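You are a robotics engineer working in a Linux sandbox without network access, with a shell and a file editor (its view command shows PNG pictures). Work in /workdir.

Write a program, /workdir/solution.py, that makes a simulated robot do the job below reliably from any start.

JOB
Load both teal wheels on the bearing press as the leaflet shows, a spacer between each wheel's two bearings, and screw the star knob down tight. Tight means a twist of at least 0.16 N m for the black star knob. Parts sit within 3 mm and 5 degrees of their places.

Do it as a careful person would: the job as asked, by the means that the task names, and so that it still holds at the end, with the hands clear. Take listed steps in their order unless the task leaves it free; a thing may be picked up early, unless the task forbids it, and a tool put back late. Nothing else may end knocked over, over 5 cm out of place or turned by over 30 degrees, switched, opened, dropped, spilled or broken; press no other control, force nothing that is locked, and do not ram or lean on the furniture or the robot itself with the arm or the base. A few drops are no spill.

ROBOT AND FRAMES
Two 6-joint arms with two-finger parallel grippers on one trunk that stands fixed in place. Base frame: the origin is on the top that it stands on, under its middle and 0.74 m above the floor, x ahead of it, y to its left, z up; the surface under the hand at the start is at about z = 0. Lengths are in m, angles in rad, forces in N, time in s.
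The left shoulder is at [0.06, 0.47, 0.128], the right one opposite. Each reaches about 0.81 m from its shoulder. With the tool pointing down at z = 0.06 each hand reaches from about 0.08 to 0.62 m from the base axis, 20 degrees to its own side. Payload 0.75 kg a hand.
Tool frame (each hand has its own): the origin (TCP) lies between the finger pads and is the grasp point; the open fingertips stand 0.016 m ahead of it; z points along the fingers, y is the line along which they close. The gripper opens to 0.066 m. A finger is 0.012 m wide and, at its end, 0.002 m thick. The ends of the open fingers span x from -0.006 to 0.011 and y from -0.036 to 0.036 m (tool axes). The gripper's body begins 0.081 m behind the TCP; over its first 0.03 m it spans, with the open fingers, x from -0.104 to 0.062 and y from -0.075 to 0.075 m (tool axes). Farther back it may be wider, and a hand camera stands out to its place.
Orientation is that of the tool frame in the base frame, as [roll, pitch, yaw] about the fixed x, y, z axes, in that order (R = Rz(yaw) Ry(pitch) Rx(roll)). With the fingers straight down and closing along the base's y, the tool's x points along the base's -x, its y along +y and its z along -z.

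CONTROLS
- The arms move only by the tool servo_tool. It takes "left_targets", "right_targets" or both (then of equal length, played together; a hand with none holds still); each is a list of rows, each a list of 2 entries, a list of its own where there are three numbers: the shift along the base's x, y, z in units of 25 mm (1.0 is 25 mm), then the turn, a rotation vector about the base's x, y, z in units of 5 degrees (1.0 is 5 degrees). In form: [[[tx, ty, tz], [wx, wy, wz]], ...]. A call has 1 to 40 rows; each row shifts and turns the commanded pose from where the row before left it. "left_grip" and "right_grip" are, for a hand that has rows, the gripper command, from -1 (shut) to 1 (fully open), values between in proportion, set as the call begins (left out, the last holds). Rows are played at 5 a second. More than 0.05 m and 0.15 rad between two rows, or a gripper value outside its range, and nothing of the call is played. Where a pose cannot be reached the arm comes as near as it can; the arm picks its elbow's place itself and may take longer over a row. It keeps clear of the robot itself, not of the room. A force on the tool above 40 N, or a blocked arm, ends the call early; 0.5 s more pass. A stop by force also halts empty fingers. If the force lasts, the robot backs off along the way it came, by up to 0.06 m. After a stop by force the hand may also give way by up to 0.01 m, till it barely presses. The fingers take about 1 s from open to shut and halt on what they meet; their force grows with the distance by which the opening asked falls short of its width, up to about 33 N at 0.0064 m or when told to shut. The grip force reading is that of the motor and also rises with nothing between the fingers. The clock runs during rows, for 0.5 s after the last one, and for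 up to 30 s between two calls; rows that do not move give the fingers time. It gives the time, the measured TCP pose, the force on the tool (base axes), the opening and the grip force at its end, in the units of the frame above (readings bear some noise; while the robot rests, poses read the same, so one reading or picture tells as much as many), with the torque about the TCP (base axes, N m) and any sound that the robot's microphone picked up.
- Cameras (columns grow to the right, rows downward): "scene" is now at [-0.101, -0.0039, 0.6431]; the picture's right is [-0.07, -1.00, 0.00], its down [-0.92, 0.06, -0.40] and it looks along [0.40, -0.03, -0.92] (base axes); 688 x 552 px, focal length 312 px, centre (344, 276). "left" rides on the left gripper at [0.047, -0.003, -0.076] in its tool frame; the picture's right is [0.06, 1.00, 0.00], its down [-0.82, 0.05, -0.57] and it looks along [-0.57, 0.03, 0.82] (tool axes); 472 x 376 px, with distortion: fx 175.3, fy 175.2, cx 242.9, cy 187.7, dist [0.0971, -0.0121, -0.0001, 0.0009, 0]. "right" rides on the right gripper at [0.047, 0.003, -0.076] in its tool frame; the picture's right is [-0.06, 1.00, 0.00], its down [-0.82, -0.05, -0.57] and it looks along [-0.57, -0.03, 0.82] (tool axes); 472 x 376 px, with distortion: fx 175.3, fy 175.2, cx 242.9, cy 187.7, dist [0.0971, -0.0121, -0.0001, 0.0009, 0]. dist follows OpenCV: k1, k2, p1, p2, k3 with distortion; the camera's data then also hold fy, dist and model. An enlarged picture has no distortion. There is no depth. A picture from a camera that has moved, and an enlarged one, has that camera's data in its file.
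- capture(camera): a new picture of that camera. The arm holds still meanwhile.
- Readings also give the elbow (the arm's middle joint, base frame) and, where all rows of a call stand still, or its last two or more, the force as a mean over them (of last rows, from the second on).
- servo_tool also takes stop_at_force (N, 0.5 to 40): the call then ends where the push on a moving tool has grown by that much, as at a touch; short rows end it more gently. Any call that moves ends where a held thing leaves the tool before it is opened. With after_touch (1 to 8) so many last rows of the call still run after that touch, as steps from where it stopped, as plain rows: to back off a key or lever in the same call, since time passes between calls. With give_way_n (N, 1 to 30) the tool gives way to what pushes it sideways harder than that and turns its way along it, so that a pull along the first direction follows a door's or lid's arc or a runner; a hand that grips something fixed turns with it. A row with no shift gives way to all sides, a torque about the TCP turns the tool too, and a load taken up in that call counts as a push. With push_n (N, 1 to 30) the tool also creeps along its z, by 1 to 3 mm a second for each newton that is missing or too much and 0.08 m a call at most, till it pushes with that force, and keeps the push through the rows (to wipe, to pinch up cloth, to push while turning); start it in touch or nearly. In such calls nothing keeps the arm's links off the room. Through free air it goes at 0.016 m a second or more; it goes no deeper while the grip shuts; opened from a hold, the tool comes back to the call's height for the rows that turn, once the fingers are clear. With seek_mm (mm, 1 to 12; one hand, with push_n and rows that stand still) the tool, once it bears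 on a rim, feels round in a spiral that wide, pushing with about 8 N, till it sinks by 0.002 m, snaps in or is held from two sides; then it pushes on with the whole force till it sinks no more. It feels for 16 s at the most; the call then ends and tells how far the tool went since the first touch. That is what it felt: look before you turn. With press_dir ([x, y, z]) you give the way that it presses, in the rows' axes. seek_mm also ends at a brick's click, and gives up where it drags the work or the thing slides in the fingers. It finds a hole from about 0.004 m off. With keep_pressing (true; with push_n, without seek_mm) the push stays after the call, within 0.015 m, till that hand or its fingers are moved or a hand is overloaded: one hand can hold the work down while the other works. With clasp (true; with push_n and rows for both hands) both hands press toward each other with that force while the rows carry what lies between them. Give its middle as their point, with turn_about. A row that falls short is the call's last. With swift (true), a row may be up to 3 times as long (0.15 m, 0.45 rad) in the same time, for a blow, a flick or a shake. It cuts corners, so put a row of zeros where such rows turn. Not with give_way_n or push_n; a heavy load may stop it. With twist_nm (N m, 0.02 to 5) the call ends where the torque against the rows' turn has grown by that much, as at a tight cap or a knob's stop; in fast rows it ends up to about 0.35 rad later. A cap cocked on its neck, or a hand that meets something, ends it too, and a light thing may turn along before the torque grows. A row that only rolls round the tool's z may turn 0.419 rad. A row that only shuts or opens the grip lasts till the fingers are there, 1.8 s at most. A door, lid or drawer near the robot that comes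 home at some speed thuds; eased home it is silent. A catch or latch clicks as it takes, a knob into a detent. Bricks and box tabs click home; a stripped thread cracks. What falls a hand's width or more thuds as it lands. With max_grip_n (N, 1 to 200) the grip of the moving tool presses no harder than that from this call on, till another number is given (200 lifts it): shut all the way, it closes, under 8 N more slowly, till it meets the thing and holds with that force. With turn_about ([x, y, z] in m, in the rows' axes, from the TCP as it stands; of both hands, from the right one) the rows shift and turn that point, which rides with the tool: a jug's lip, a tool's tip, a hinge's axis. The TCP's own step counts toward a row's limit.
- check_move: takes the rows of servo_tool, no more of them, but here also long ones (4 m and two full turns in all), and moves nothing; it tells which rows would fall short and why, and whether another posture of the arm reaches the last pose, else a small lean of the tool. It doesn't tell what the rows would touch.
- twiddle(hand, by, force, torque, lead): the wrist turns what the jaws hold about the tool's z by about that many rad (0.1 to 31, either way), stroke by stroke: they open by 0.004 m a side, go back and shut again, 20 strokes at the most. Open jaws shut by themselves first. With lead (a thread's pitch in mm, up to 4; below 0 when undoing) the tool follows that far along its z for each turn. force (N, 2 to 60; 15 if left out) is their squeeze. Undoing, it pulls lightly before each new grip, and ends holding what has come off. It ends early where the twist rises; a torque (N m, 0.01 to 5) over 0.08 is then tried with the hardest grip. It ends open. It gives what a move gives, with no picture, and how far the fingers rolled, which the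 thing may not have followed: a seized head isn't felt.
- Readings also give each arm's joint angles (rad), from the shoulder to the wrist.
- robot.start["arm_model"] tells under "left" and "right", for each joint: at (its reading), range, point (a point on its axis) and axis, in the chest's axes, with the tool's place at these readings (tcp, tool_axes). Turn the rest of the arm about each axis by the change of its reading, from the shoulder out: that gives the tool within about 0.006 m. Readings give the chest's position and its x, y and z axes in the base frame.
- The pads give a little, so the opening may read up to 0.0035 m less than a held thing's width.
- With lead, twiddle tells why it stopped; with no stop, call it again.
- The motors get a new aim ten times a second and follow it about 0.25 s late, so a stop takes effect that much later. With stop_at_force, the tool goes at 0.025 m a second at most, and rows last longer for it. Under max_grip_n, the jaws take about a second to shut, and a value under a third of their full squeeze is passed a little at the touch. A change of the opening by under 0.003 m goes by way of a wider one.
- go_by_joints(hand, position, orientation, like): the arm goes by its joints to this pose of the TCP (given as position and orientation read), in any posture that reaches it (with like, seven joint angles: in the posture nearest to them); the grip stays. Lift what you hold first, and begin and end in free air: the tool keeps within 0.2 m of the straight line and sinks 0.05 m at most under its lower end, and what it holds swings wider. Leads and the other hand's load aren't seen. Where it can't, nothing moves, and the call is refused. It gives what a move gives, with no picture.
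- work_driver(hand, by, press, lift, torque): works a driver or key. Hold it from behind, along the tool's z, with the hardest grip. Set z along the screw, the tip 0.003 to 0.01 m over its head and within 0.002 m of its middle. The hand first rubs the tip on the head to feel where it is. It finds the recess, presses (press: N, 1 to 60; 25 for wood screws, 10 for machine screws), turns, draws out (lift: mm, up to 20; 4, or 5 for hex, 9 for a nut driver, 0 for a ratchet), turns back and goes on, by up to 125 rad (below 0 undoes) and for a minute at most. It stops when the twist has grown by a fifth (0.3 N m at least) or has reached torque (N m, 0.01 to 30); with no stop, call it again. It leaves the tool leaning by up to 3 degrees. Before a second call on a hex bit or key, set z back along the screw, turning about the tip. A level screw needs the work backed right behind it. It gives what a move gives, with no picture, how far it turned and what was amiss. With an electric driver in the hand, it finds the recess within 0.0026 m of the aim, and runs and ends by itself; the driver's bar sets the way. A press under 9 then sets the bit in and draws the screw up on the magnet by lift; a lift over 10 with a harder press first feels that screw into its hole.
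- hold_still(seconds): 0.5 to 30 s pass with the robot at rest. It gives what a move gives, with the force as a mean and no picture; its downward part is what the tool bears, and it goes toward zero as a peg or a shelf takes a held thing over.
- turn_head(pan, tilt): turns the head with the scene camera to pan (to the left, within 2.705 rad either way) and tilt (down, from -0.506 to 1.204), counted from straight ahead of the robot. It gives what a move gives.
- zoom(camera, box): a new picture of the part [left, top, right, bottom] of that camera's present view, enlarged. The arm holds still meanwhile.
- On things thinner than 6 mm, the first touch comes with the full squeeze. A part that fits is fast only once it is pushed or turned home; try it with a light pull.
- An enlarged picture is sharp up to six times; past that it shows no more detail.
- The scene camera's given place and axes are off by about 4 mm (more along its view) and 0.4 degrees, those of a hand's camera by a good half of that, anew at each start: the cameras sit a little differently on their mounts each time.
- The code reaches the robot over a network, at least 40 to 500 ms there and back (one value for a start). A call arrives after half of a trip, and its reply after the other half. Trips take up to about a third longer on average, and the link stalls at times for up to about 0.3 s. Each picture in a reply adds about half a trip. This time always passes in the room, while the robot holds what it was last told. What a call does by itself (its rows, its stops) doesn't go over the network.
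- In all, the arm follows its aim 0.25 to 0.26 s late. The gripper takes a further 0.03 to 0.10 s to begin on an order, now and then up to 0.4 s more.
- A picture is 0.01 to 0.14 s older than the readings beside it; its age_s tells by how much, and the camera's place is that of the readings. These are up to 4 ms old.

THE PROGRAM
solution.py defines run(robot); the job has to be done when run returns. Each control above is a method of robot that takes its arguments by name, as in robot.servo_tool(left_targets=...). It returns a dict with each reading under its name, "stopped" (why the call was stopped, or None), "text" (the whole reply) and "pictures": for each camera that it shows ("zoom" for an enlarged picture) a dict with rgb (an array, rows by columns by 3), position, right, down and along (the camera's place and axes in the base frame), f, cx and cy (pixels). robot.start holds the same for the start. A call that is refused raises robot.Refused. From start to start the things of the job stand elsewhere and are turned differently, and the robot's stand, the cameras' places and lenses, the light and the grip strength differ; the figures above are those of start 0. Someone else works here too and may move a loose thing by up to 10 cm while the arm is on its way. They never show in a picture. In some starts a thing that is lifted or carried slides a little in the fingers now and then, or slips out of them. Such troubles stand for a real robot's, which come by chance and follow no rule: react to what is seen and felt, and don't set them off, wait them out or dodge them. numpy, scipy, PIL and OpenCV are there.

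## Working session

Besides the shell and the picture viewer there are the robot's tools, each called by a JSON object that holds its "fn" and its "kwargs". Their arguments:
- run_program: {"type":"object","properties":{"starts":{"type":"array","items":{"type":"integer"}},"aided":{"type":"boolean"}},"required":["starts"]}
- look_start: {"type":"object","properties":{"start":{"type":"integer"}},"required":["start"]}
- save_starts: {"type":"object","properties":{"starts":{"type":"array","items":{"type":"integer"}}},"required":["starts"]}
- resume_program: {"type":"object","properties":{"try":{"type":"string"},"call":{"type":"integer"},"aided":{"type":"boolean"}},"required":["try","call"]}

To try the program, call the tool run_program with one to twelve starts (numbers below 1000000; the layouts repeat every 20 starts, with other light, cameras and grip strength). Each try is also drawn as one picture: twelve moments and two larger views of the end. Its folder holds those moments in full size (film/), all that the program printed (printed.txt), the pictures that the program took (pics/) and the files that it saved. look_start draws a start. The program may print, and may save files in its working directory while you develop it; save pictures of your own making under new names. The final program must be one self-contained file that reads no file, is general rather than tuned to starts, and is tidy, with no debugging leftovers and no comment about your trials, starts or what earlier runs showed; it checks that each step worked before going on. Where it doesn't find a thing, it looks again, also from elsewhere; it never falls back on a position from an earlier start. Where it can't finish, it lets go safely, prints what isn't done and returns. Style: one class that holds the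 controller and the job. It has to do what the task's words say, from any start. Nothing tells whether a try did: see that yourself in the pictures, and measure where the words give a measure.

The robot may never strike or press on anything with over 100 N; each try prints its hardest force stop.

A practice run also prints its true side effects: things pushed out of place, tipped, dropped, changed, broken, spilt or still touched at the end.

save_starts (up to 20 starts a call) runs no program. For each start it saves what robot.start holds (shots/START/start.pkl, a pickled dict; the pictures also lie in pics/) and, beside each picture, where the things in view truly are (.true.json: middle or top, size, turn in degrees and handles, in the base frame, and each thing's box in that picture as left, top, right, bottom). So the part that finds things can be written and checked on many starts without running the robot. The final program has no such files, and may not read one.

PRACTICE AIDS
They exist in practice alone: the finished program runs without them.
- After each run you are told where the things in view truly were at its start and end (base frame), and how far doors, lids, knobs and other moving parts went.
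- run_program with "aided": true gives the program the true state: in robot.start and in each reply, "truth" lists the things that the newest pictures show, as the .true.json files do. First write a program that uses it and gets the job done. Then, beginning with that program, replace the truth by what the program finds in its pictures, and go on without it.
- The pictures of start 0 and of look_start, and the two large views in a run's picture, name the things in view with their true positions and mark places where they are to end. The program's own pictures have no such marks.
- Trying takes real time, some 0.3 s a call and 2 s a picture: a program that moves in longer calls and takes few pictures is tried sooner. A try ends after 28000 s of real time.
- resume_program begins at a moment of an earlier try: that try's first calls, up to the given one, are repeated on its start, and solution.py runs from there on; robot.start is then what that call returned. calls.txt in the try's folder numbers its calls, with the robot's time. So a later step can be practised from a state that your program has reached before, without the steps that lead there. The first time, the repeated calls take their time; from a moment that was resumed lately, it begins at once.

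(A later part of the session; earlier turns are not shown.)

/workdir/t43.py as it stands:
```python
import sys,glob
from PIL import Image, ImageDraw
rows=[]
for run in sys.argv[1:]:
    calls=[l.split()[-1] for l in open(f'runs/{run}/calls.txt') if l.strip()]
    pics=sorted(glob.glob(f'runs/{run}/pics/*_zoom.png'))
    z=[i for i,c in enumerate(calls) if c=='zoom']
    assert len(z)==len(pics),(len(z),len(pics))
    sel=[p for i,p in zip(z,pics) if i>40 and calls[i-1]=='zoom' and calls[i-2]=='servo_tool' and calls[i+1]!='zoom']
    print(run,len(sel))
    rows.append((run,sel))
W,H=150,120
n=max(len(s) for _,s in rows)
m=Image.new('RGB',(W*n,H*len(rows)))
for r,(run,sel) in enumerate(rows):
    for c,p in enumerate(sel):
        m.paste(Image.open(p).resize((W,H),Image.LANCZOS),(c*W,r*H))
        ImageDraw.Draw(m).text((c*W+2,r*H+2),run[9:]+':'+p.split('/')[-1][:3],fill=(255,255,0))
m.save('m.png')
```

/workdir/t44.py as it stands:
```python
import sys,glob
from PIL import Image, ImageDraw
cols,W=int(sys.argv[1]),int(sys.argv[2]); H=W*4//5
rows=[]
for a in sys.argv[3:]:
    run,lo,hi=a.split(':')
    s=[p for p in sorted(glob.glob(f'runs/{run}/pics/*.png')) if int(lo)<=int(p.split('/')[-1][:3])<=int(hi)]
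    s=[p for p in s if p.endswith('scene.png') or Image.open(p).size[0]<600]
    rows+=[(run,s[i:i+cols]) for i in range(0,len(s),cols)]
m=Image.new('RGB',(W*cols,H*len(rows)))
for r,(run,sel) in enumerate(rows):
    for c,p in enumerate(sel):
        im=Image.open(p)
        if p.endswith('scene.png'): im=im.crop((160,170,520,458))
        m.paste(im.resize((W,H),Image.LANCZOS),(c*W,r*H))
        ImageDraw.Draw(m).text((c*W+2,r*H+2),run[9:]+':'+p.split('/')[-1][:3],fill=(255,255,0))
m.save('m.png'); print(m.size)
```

View /workdir/m.png

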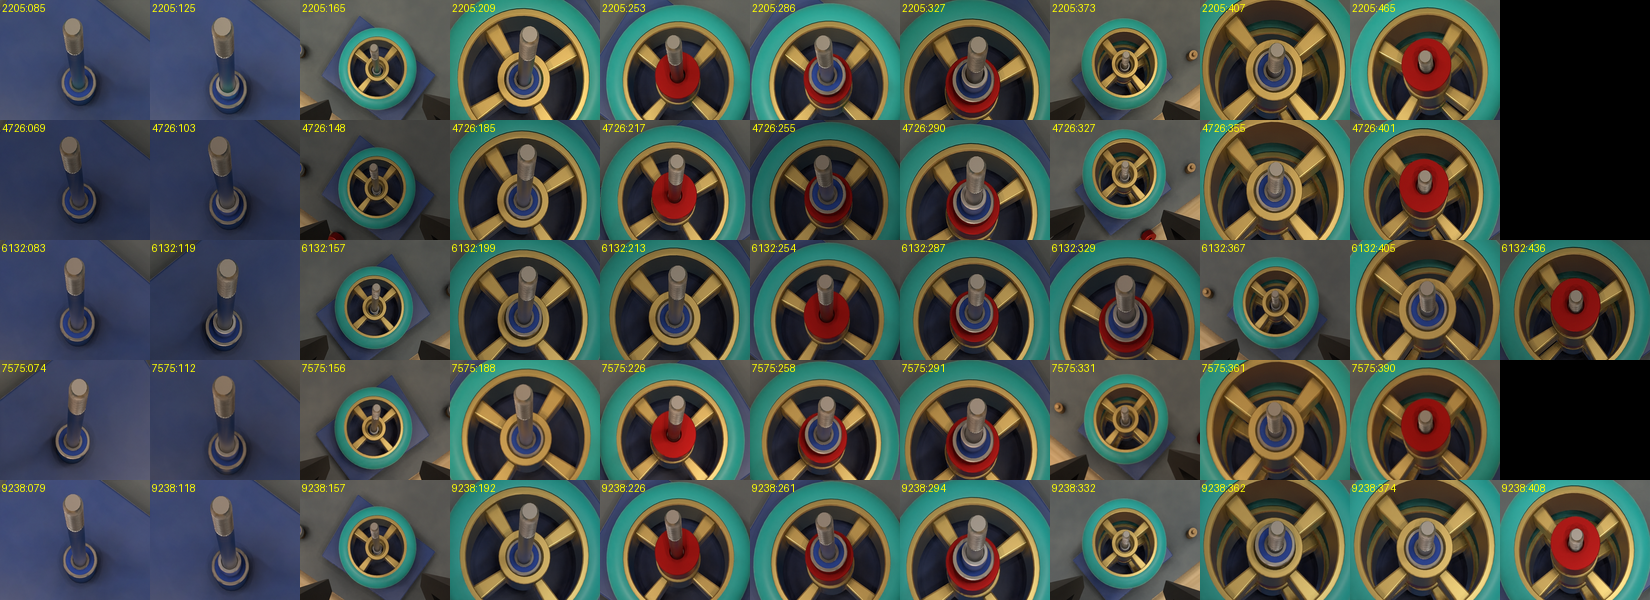

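View /workdir/runs/051_start7575/film.png

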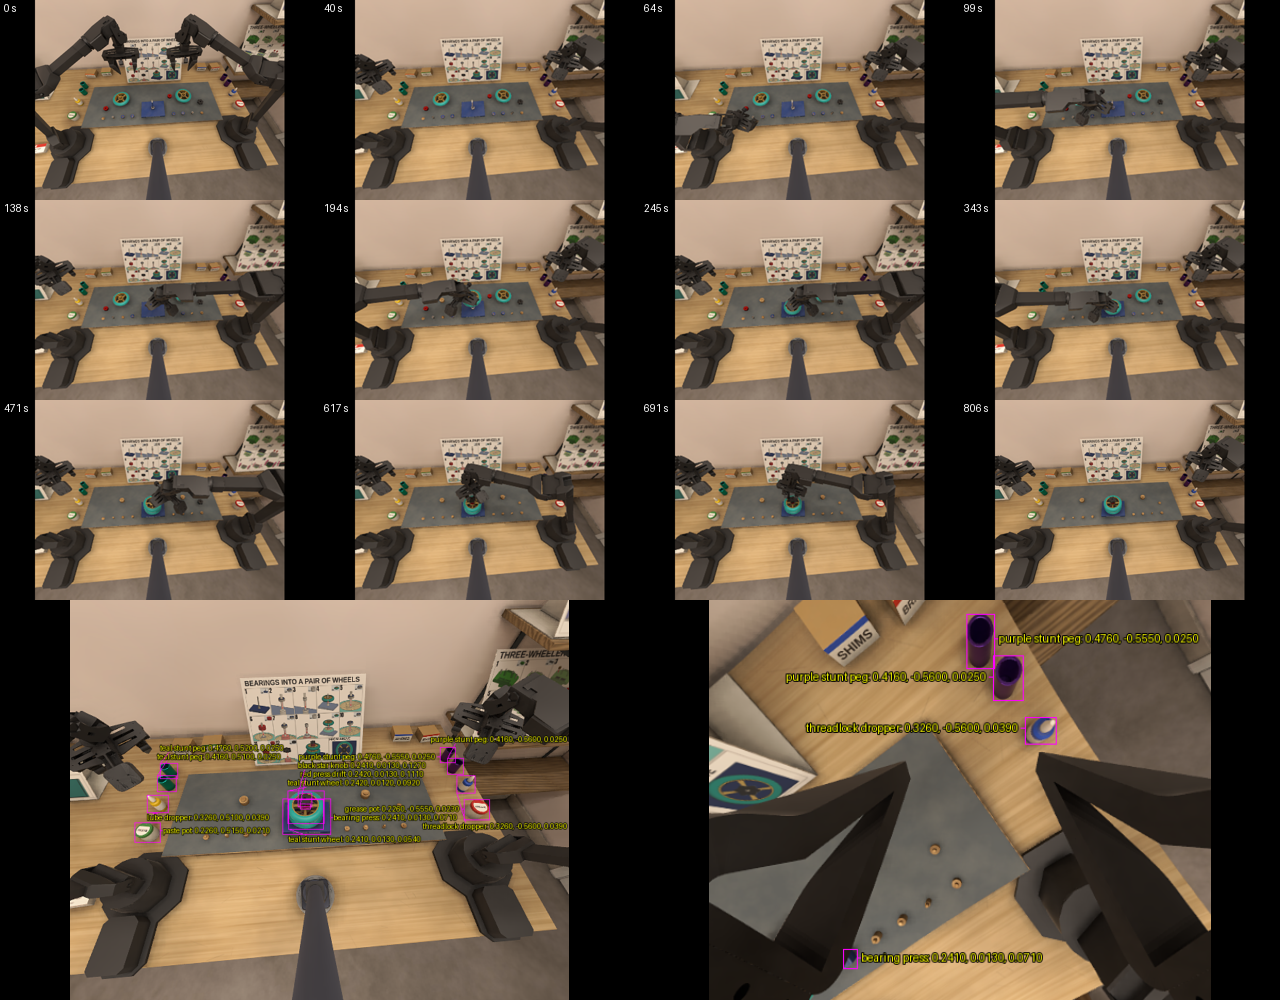

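{"fn": "run_program", "kwargs": {"starts": [3141,5862,7707,8450,1976]}}

```text
start 3141: the program ran to its end; ended at 947 s after 464 calls; force stops 0; side effects: none; picture: runs/052_start3141/film.png
truly, at the start (base frame, m): bearing press middle [0.237, -0.008, 0.071], turned -79.0 degrees; blue sealed bearing middle [0.206, 0.11, 0.026], turned -90.0 degrees; bearing spacer middle [0.206, 0.23, 0.027], turned -90.0 degrees; teal stunt wheel middle [0.331, 0.19, 0.042], turned -90.0 degrees; blue sealed bearing middle [0.206, 0.17, 0.026], turned -90.0 degrees; red press drift middle [0.135, 0.233, 0.007], turned 144.0 degrees; blue sealed bearing middle [0.206, -0.15, 0.026], turned -90.0 degrees; bearing spacer middle [0.206, -0.27, 0.027], turned -90.0 degrees; teal stunt wheel middle [0.331, -0.23, 0.042], turned -90.0 degrees; blue sealed bearing middle [0.206, -0.21, 0.026], turned -90.0 degrees; red press drift middle [0.13, -0.175, 0.007], turned -73.0 degrees; black star knob middle [0.281, -0.34, 0.026], turned -90.0 degrees; wheel press kit board middle [0.311, -0.02, 0.018], turned -90.0 degrees; wheel press leaflet middle [0.588, -0.046, 0.133], turned -90.0 degrees
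truly, at the end (base frame, m): bearing press middle [0.237, -0.008, 0.071], turned -79.0 degrees; blue sealed bearing middle [0.237, -0.008, 0.1], turned -90.0 degrees; bearing spacer middle [0.237, -0.008, 0.092], turned -96.0 degrees; teal stunt wheel middle [0.237, -0.008, 0.092], turned -40.0 degrees; blue sealed bearing middle [0.237, -0.008, 0.062], turned -101.0 degrees; red press drift middle [0.237, -0.008, 0.111], turned 81.0 degrees; blue sealed bearing middle [0.237, -0.008, 0.083], turned -84.0 degrees; bearing spacer middle [0.237, -0.008, 0.054], turned -39.0 degrees; teal stunt wheel middle [0.237, -0.008, 0.054], turned -48.0 degrees; blue sealed bearing middle [0.237, -0.008, 0.045], turned -77.0 degrees; red press drift middle [0.237, -0.008, 0.073], turned -62.0 degrees; black star knob middle [0.237, -0.008, 0.127], turned -10.0 degrees; lube dropper middle [0.326, 0.51, 0.039], turned 90.0 degrees; teal stunt peg middle [0.416, 0.51, 0.025], turned 90.0 degrees; threadlock dropper middle [0.326, -0.56, 0.039], turned 90.0 degrees; paste pot middle [0.226, 0.515, 0.021], turned -100.0 degrees
Both wheels are loaded and the knob is tight.

start 5862: the program ran to its end; ended at 1028 s after 529 calls; force stops 0; side effects: none; picture: runs/052_start5862/film.png
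truly, at the start (base frame, m): bearing press middle [0.317, 0.037, 0.071], turned -131.0 degrees; blue sealed bearing middle [0.256, 0.16, 0.026], turned -90.0 degrees; bearing spacer middle [0.256, 0.28, 0.027], turned -90.0 degrees; teal stunt wheel middle [0.381, 0.24, 0.042], turned -90.0 degrees; blue sealed bearing middle [0.256, 0.22, 0.026], turned -90.0 degrees; red press drift middle [0.16, 0.267, 0.007], turned 42.0 degrees; blue sealed bearing middle [0.256, -0.1, 0.026], turned -90.0 degrees; bearing spacer middle [0.256, -0.22, 0.027], turned -90.0 degrees; teal stunt wheel middle [0.381, -0.18, 0.042], turned -90.0 degrees; blue sealed bearing middle [0.256, -0.16, 0.026], turned -90.0 degrees; red press drift middle [0.277, -0.362, 0.019], turned -135.0 degrees; black star knob middle [0.331, -0.29, 0.026], turned -90.0 degrees; wheel press kit board middle [0.361, 0.03, 0.018], turned -90.0 degrees; wheel press leaflet middle [0.635, 0.09, 0.133], turned -90.0 degrees
truly, at the end (base frame, m): bearing press middle [0.317, 0.037, 0.071], turned -131.0 degrees; blue sealed bearing middle [0.317, 0.037, 0.062], turned -98.0 degrees; bearing spacer middle [0.317, 0.037, 0.054], turned -114.0 degrees; teal stunt wheel middle [0.316, 0.037, 0.054], turned -120.0 degrees; blue sealed bearing middle [0.316, 0.037, 0.045], turned -98.0 degrees; red press drift middle [0.316, 0.037, 0.111], turned -78.0 degrees; blue sealed bearing middle [0.316, 0.037, 0.1], turned -80.0 degrees; teal stunt wheel middle [0.316, 0.037, 0.092], turned -55.0 degrees; blue sealed bearing middle [0.317, 0.037, 0.083], turned -75.0 degrees; red press drift middle [0.316, 0.037, 0.073], turned -64.0 degrees; black star knob middle [0.317, 0.037, 0.127], turned -18.0 degrees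; threadlock dropper middle [0.376, -0.51, 0.039], turned 90.0 degrees; grease pot middle [0.276, -0.505, 0.023], turned -100.0 degrees; lube dropper middle [0.376, 0.56, 0.039], turned 90.0 degrees; paste pot middle [0.276, 0.565, 0.021], turned -100.0 degrees; purple stunt peg middle [0.466, -0.51, 0.025], turned 90.0 degrees
Step 5: the drift doesn't show where it should be.
Both wheels are loaded and the knob is tight.

start 7707: the program ran to its end; ended at 1243 s after 541 calls; force stops 0; side effects: none; picture: runs/052_start7707/film.png
truly, at the start (base frame, m): bearing press middle [0.297, -0.013, 0.071], turned -27.0 degrees; blue sealed bearing middle [0.244, 0.101, 0.026], turned -91.0 degrees; bearing spacer middle [0.245, 0.221, 0.027], turned -91.0 degrees; teal stunt wheel middle [0.37, 0.18, 0.042], turned -91.0 degrees; blue sealed bearing middle [0.245, 0.161, 0.026], turned -91.0 degrees; red press drift middle [0.198, 0.147, 0.019], turned 108.0 degrees; blue sealed bearing middle [0.242, -0.159, 0.026], turned -91.0 degrees; bearing spacer middle [0.241, -0.279, 0.027], turned -91.0 degrees; teal stunt wheel middle [0.366, -0.24, 0.042], turned -91.0 degrees; blue sealed bearing middle [0.241, -0.219, 0.026], turned -91.0 degrees; red press drift middle [0.335, -0.418, 0.019], turned -79.0 degrees; black star knob middle [0.315, -0.35, 0.026], turned -91.0 degrees; wheel press kit board middle [0.348, -0.03, 0.018], turned -91.0 degrees; wheel press leaflet middle [0.625, -0.011, 0.133], turned -90.0 degrees
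truly, at the end (base frame, m): bearing press middle [0.297, -0.013, 0.071], turned -27.0 degrees; blue sealed bearing middle [0.297, -0.014, 0.1], turned -103.0 degrees; bearing spacer middle [0.297, -0.014, 0.092], turned -94.0 degrees; teal stunt wheel middle [0.297, -0.013, 0.092], turned -37.0 degrees; blue sealed bearing middle [0.297, -0.014, 0.062], turned -101.0 degrees; red press drift middle [0.297, -0.013, 0.073], turned 111.0 degrees; blue sealed bearing middle [0.297, -0.014, 0.083], turned -81.0 degrees; teal stunt wheel middle [0.297, -0.014, 0.054], turned -52.0 degrees; blue sealed bearing middle [0.297, -0.014, 0.045], turned -74.0 degrees; red press drift middle [0.297, -0.014, 0.111], turned 34.0 degrees; black star knob middle [0.297, -0.013, 0.127], turned -19.0 degrees; lube dropper middle [0.376, 0.51, 0.039], turned 90.0 degrees; paste pot middle [0.276, 0.515, 0.021], turned -100.0 degrees; threadlock dropper middle [0.376, -0.56, 0.039], turned 90.0 degrees; grease pot middle [0.276, -0.555, 0.023], turned -100.0 degrees; teal stunt peg middle [0.466, 0.51, 0.025], turned 90.0 degrees
Both wheels are loaded and the knob is tight.

start 8450: the program ran to its end; ended at 1141 s after 563 calls; force stops 0; side effects: none; picture: runs/052_start8450/film.png
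truly, at the start (base frame, m): bearing press middle [0.301, 0.03, 0.071], turned -90.0 degrees; blue sealed bearing middle [0.256, 0.16, 0.026], turned -90.0 degrees; bearing spacer middle [0.256, 0.28, 0.027], turned -90.0 degrees; teal stunt wheel middle [0.381, 0.24, 0.042], turned -90.0 degrees; blue sealed bearing middle [0.256, 0.22, 0.026], turned -90.0 degrees; red press drift middle [0.165, 0.247, 0.007], turned -23.0 degrees; blue sealed bearing middle [0.256, -0.1, 0.026], turned -90.0 degrees; bearing spacer middle [0.256, -0.22, 0.027], turned -90.0 degrees; teal stunt wheel middle [0.381, -0.18, 0.042], turned -90.0 degrees; blue sealed bearing middle [0.256, -0.16, 0.026], turned -90.0 degrees; red press drift middle [0.16, -0.054, 0.007], turned -71.0 degrees; black star knob middle [0.331, -0.29, 0.026], turned -90.0 degrees; wheel press kit board middle [0.361, 0.03, 0.018], turned -90.0 degrees; wheel press leaflet middle [0.632, 0.018, 0.133], turned -89.0 degrees
truly, at the end (base frame, m): bearing press middle [0.301, 0.031, 0.071], turned -90.0 degrees; blue sealed bearing middle [0.301, 0.031, 0.083], turned -95.0 degrees; bearing spacer middle [0.301, 0.031, 0.054], turned -107.0 degrees; teal stunt wheel middle [0.301, 0.031, 0.054], turned -123.0 degrees; blue sealed bearing middle [0.301, 0.031, 0.045], turned -100.0 degrees; red press drift middle [0.301, 0.03, 0.073], turned -46.0 degrees; blue sealed bearing middle [0.301, 0.03, 0.1], turned -77.0 degrees; teal stunt wheel middle [0.301, 0.031, 0.092], turned -55.0 degrees; red press drift middle [0.301, 0.03, 0.111], turned -19.0 degrees; black star knob middle [0.301, 0.031, 0.127], turned -78.0 degrees; threadlock dropper middle [0.376, -0.51, 0.039], turned 90.0 degrees; grease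 pot middle [0.276, -0.505, 0.023], turned -100.0 degrees; lube dropper middle [0.376, 0.56, 0.039], turned 90.0 degrees; paste pot middle [0.276, 0.565, 0.021], turned -100.0 degrees; purple stunt peg middle [0.466, -0.51, 0.025], turned 90.0 degrees; teal stunt peg middle [0.466, 0.56, 0.025], turned 90.0 degrees
Step 10: the drift doesn't show where it should be.
Both wheels are loaded and the knob is tight.

start 1976: the program ran to its end; ended at 1001 s after 508 calls; force stops 0; side effects: none; picture: runs/052_start1976/film.png
truly, at the start (base frame, m): bearing press middle [0.251, 0.03, 0.071], turned -90.0 degrees; blue sealed bearing middle [0.206, 0.16, 0.026], turned -90.0 degrees; bearing spacer middle [0.206, 0.28, 0.027], turned -90.0 degrees; teal stunt wheel middle [0.331, 0.24, 0.042], turned -90.0 degrees; blue sealed bearing middle [0.206, 0.22, 0.026], turned -90.0 degrees; red press drift middle [0.424, 0.104, 0.019], turned 40.0 degrees; blue sealed bearing middle [0.206, -0.1, 0.026], turned -90.0 degrees; bearing spacer middle [0.206, -0.22, 0.027], turned -90.0 degrees; teal stunt wheel middle [0.331, -0.18, 0.042], turned -90.0 degrees; blue sealed bearing middle [0.206, -0.16, 0.026], turned -90.0 degrees; red press drift middle [0.117, -0.072, 0.007], turned -180.0 degrees; black star knob middle [0.281, -0.29, 0.026], turned -90.0 degrees; wheel press kit board middle [0.311, 0.03, 0.018], turned -90.0 degrees; wheel press leaflet middle [0.583, 0.025, 0.133], turned -91.0 degrees
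truly, at the end (base frame, m): bearing press middle [0.252, 0.031, 0.071], turned -89.0 degrees; bearing spacer middle [0.252, 0.031, 0.092], turned -132.0 degrees; teal stunt wheel middle [0.252, 0.031, 0.054], turned -130.0 degrees; blue sealed bearing middle [0.252, 0.031, 0.045], turned -96.0 degrees; red press drift middle [0.252, 0.031, 0.111], turned 21.0 degrees; teal stunt wheel middle [0.252, 0.031, 0.092], turned -47.0 degrees; red press drift middle [0.252, 0.031, 0.073], turned 109.0 degrees; black star knob middle [0.252, 0.031, 0.127], turned -27.0 degrees; threadlock dropper middle [0.326, -0.51, 0.039], turned 90.0 degrees; lube dropper middle [0.326, 0.56, 0.039], turned 90.0 degrees; purple stunt peg middle [0.416, -0.51, 0.025], turned 90.0 degrees; grease pot middle [0.226, -0.505, 0.023], turned -100.0 degrees; teal stunt peg middle [0.416, 0.56, 0.025], turned 90.0 degrees; paste pot middle [0.226, 0.565, 0.021], turned -100.0 degrees; purple stunt peg middle [0.476, -0.505, 0.025], turned 90.0 degrees; teal stunt peg middle [0.476, 0.57, 0.025], turned 90.0 degrees
Both wheels are loaded and the knob is tight.
```

```bash
cd /workdir && python3 t43.py $(cd runs; ls -d 052*)
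```

```text
052_start1976 10
052_start3141 11
052_start5862 10
052_start7707 12
052_start8450 12
```

View /workdir/m.png

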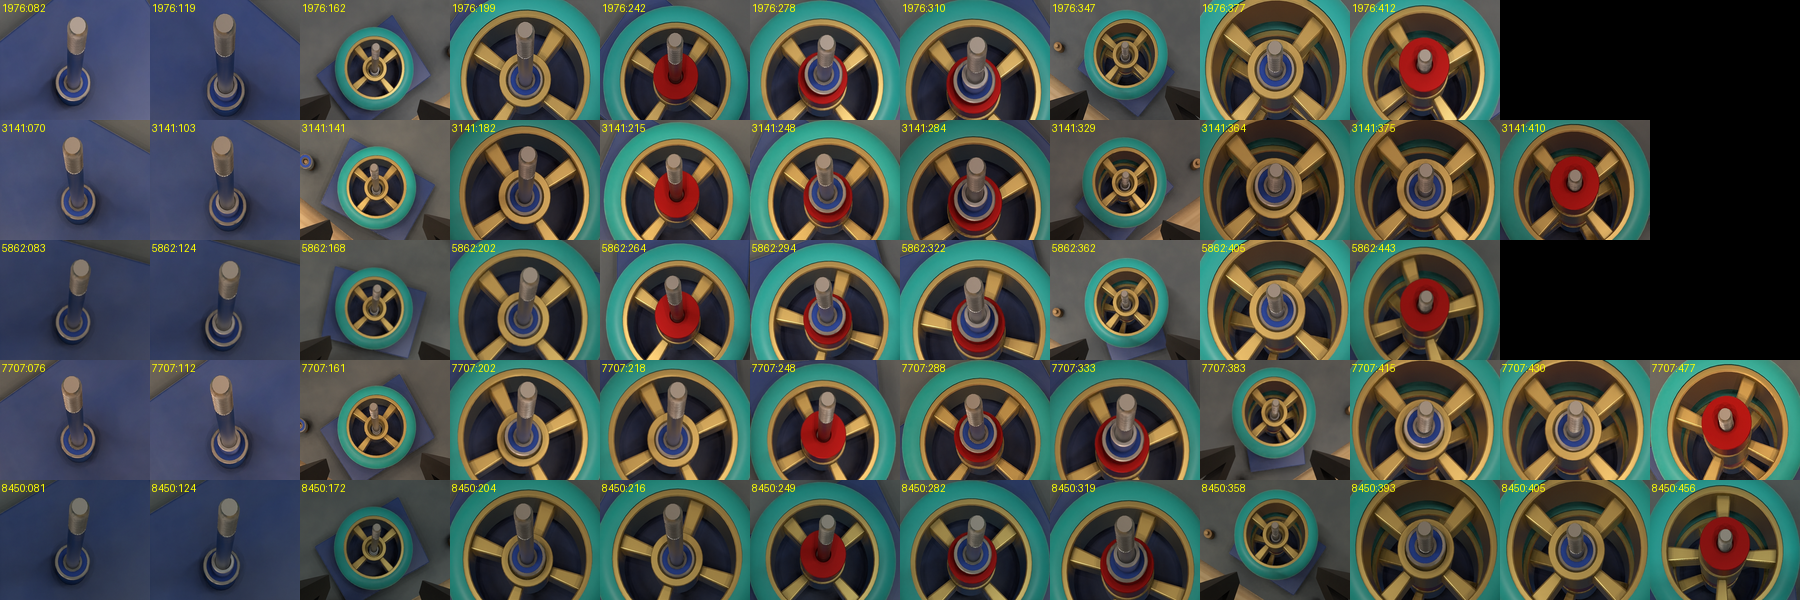

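```bash
cd /workdir && python3 t44.py 8 220 052_start5862:203:245 052_start8450:406:445; for d in runs/049* runs/05[0-2]*; do cmp -s $d/solution.py solution.py && echo -n "same " || echo -n "DIFF:$d "; done; echo; md5sum solution.py solution_048.py; grep -E '^(import|from) ' solution.py; grep -c '^class ' solution.py
```

```text
(1760, 352)
same same same same same same same same same same same same same same same same same same same same 
84696c984e284b96e456f0d84dad4a5c  solution.py
84696c984e284b96e456f0d84dad4a5c  solution_048.py
import cv2
import numpy as np
from scipy import ndimage
from scipy.spatial.transform import Rotation
1
```

View /workdir/m.png

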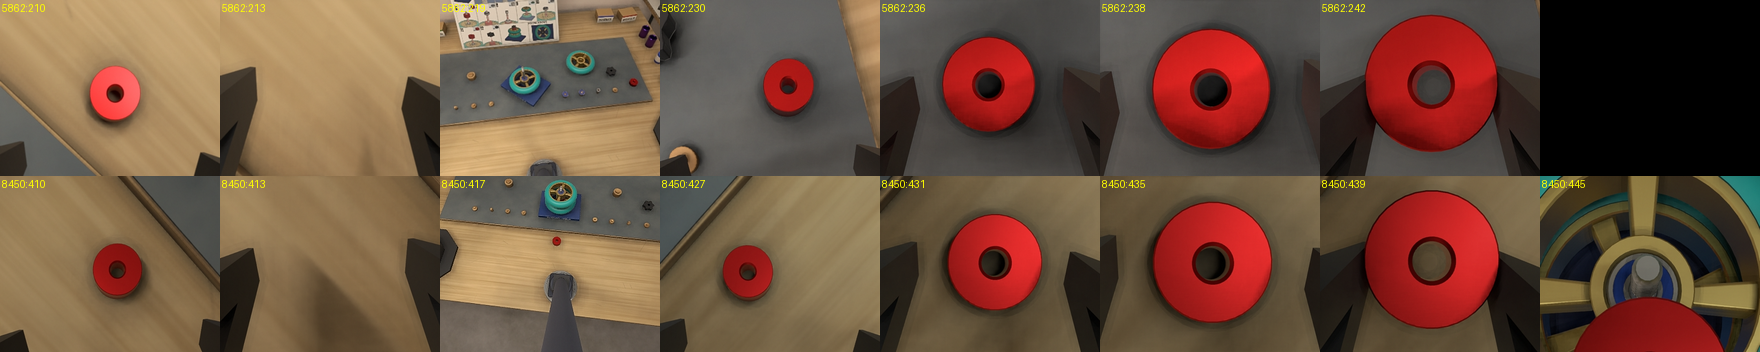

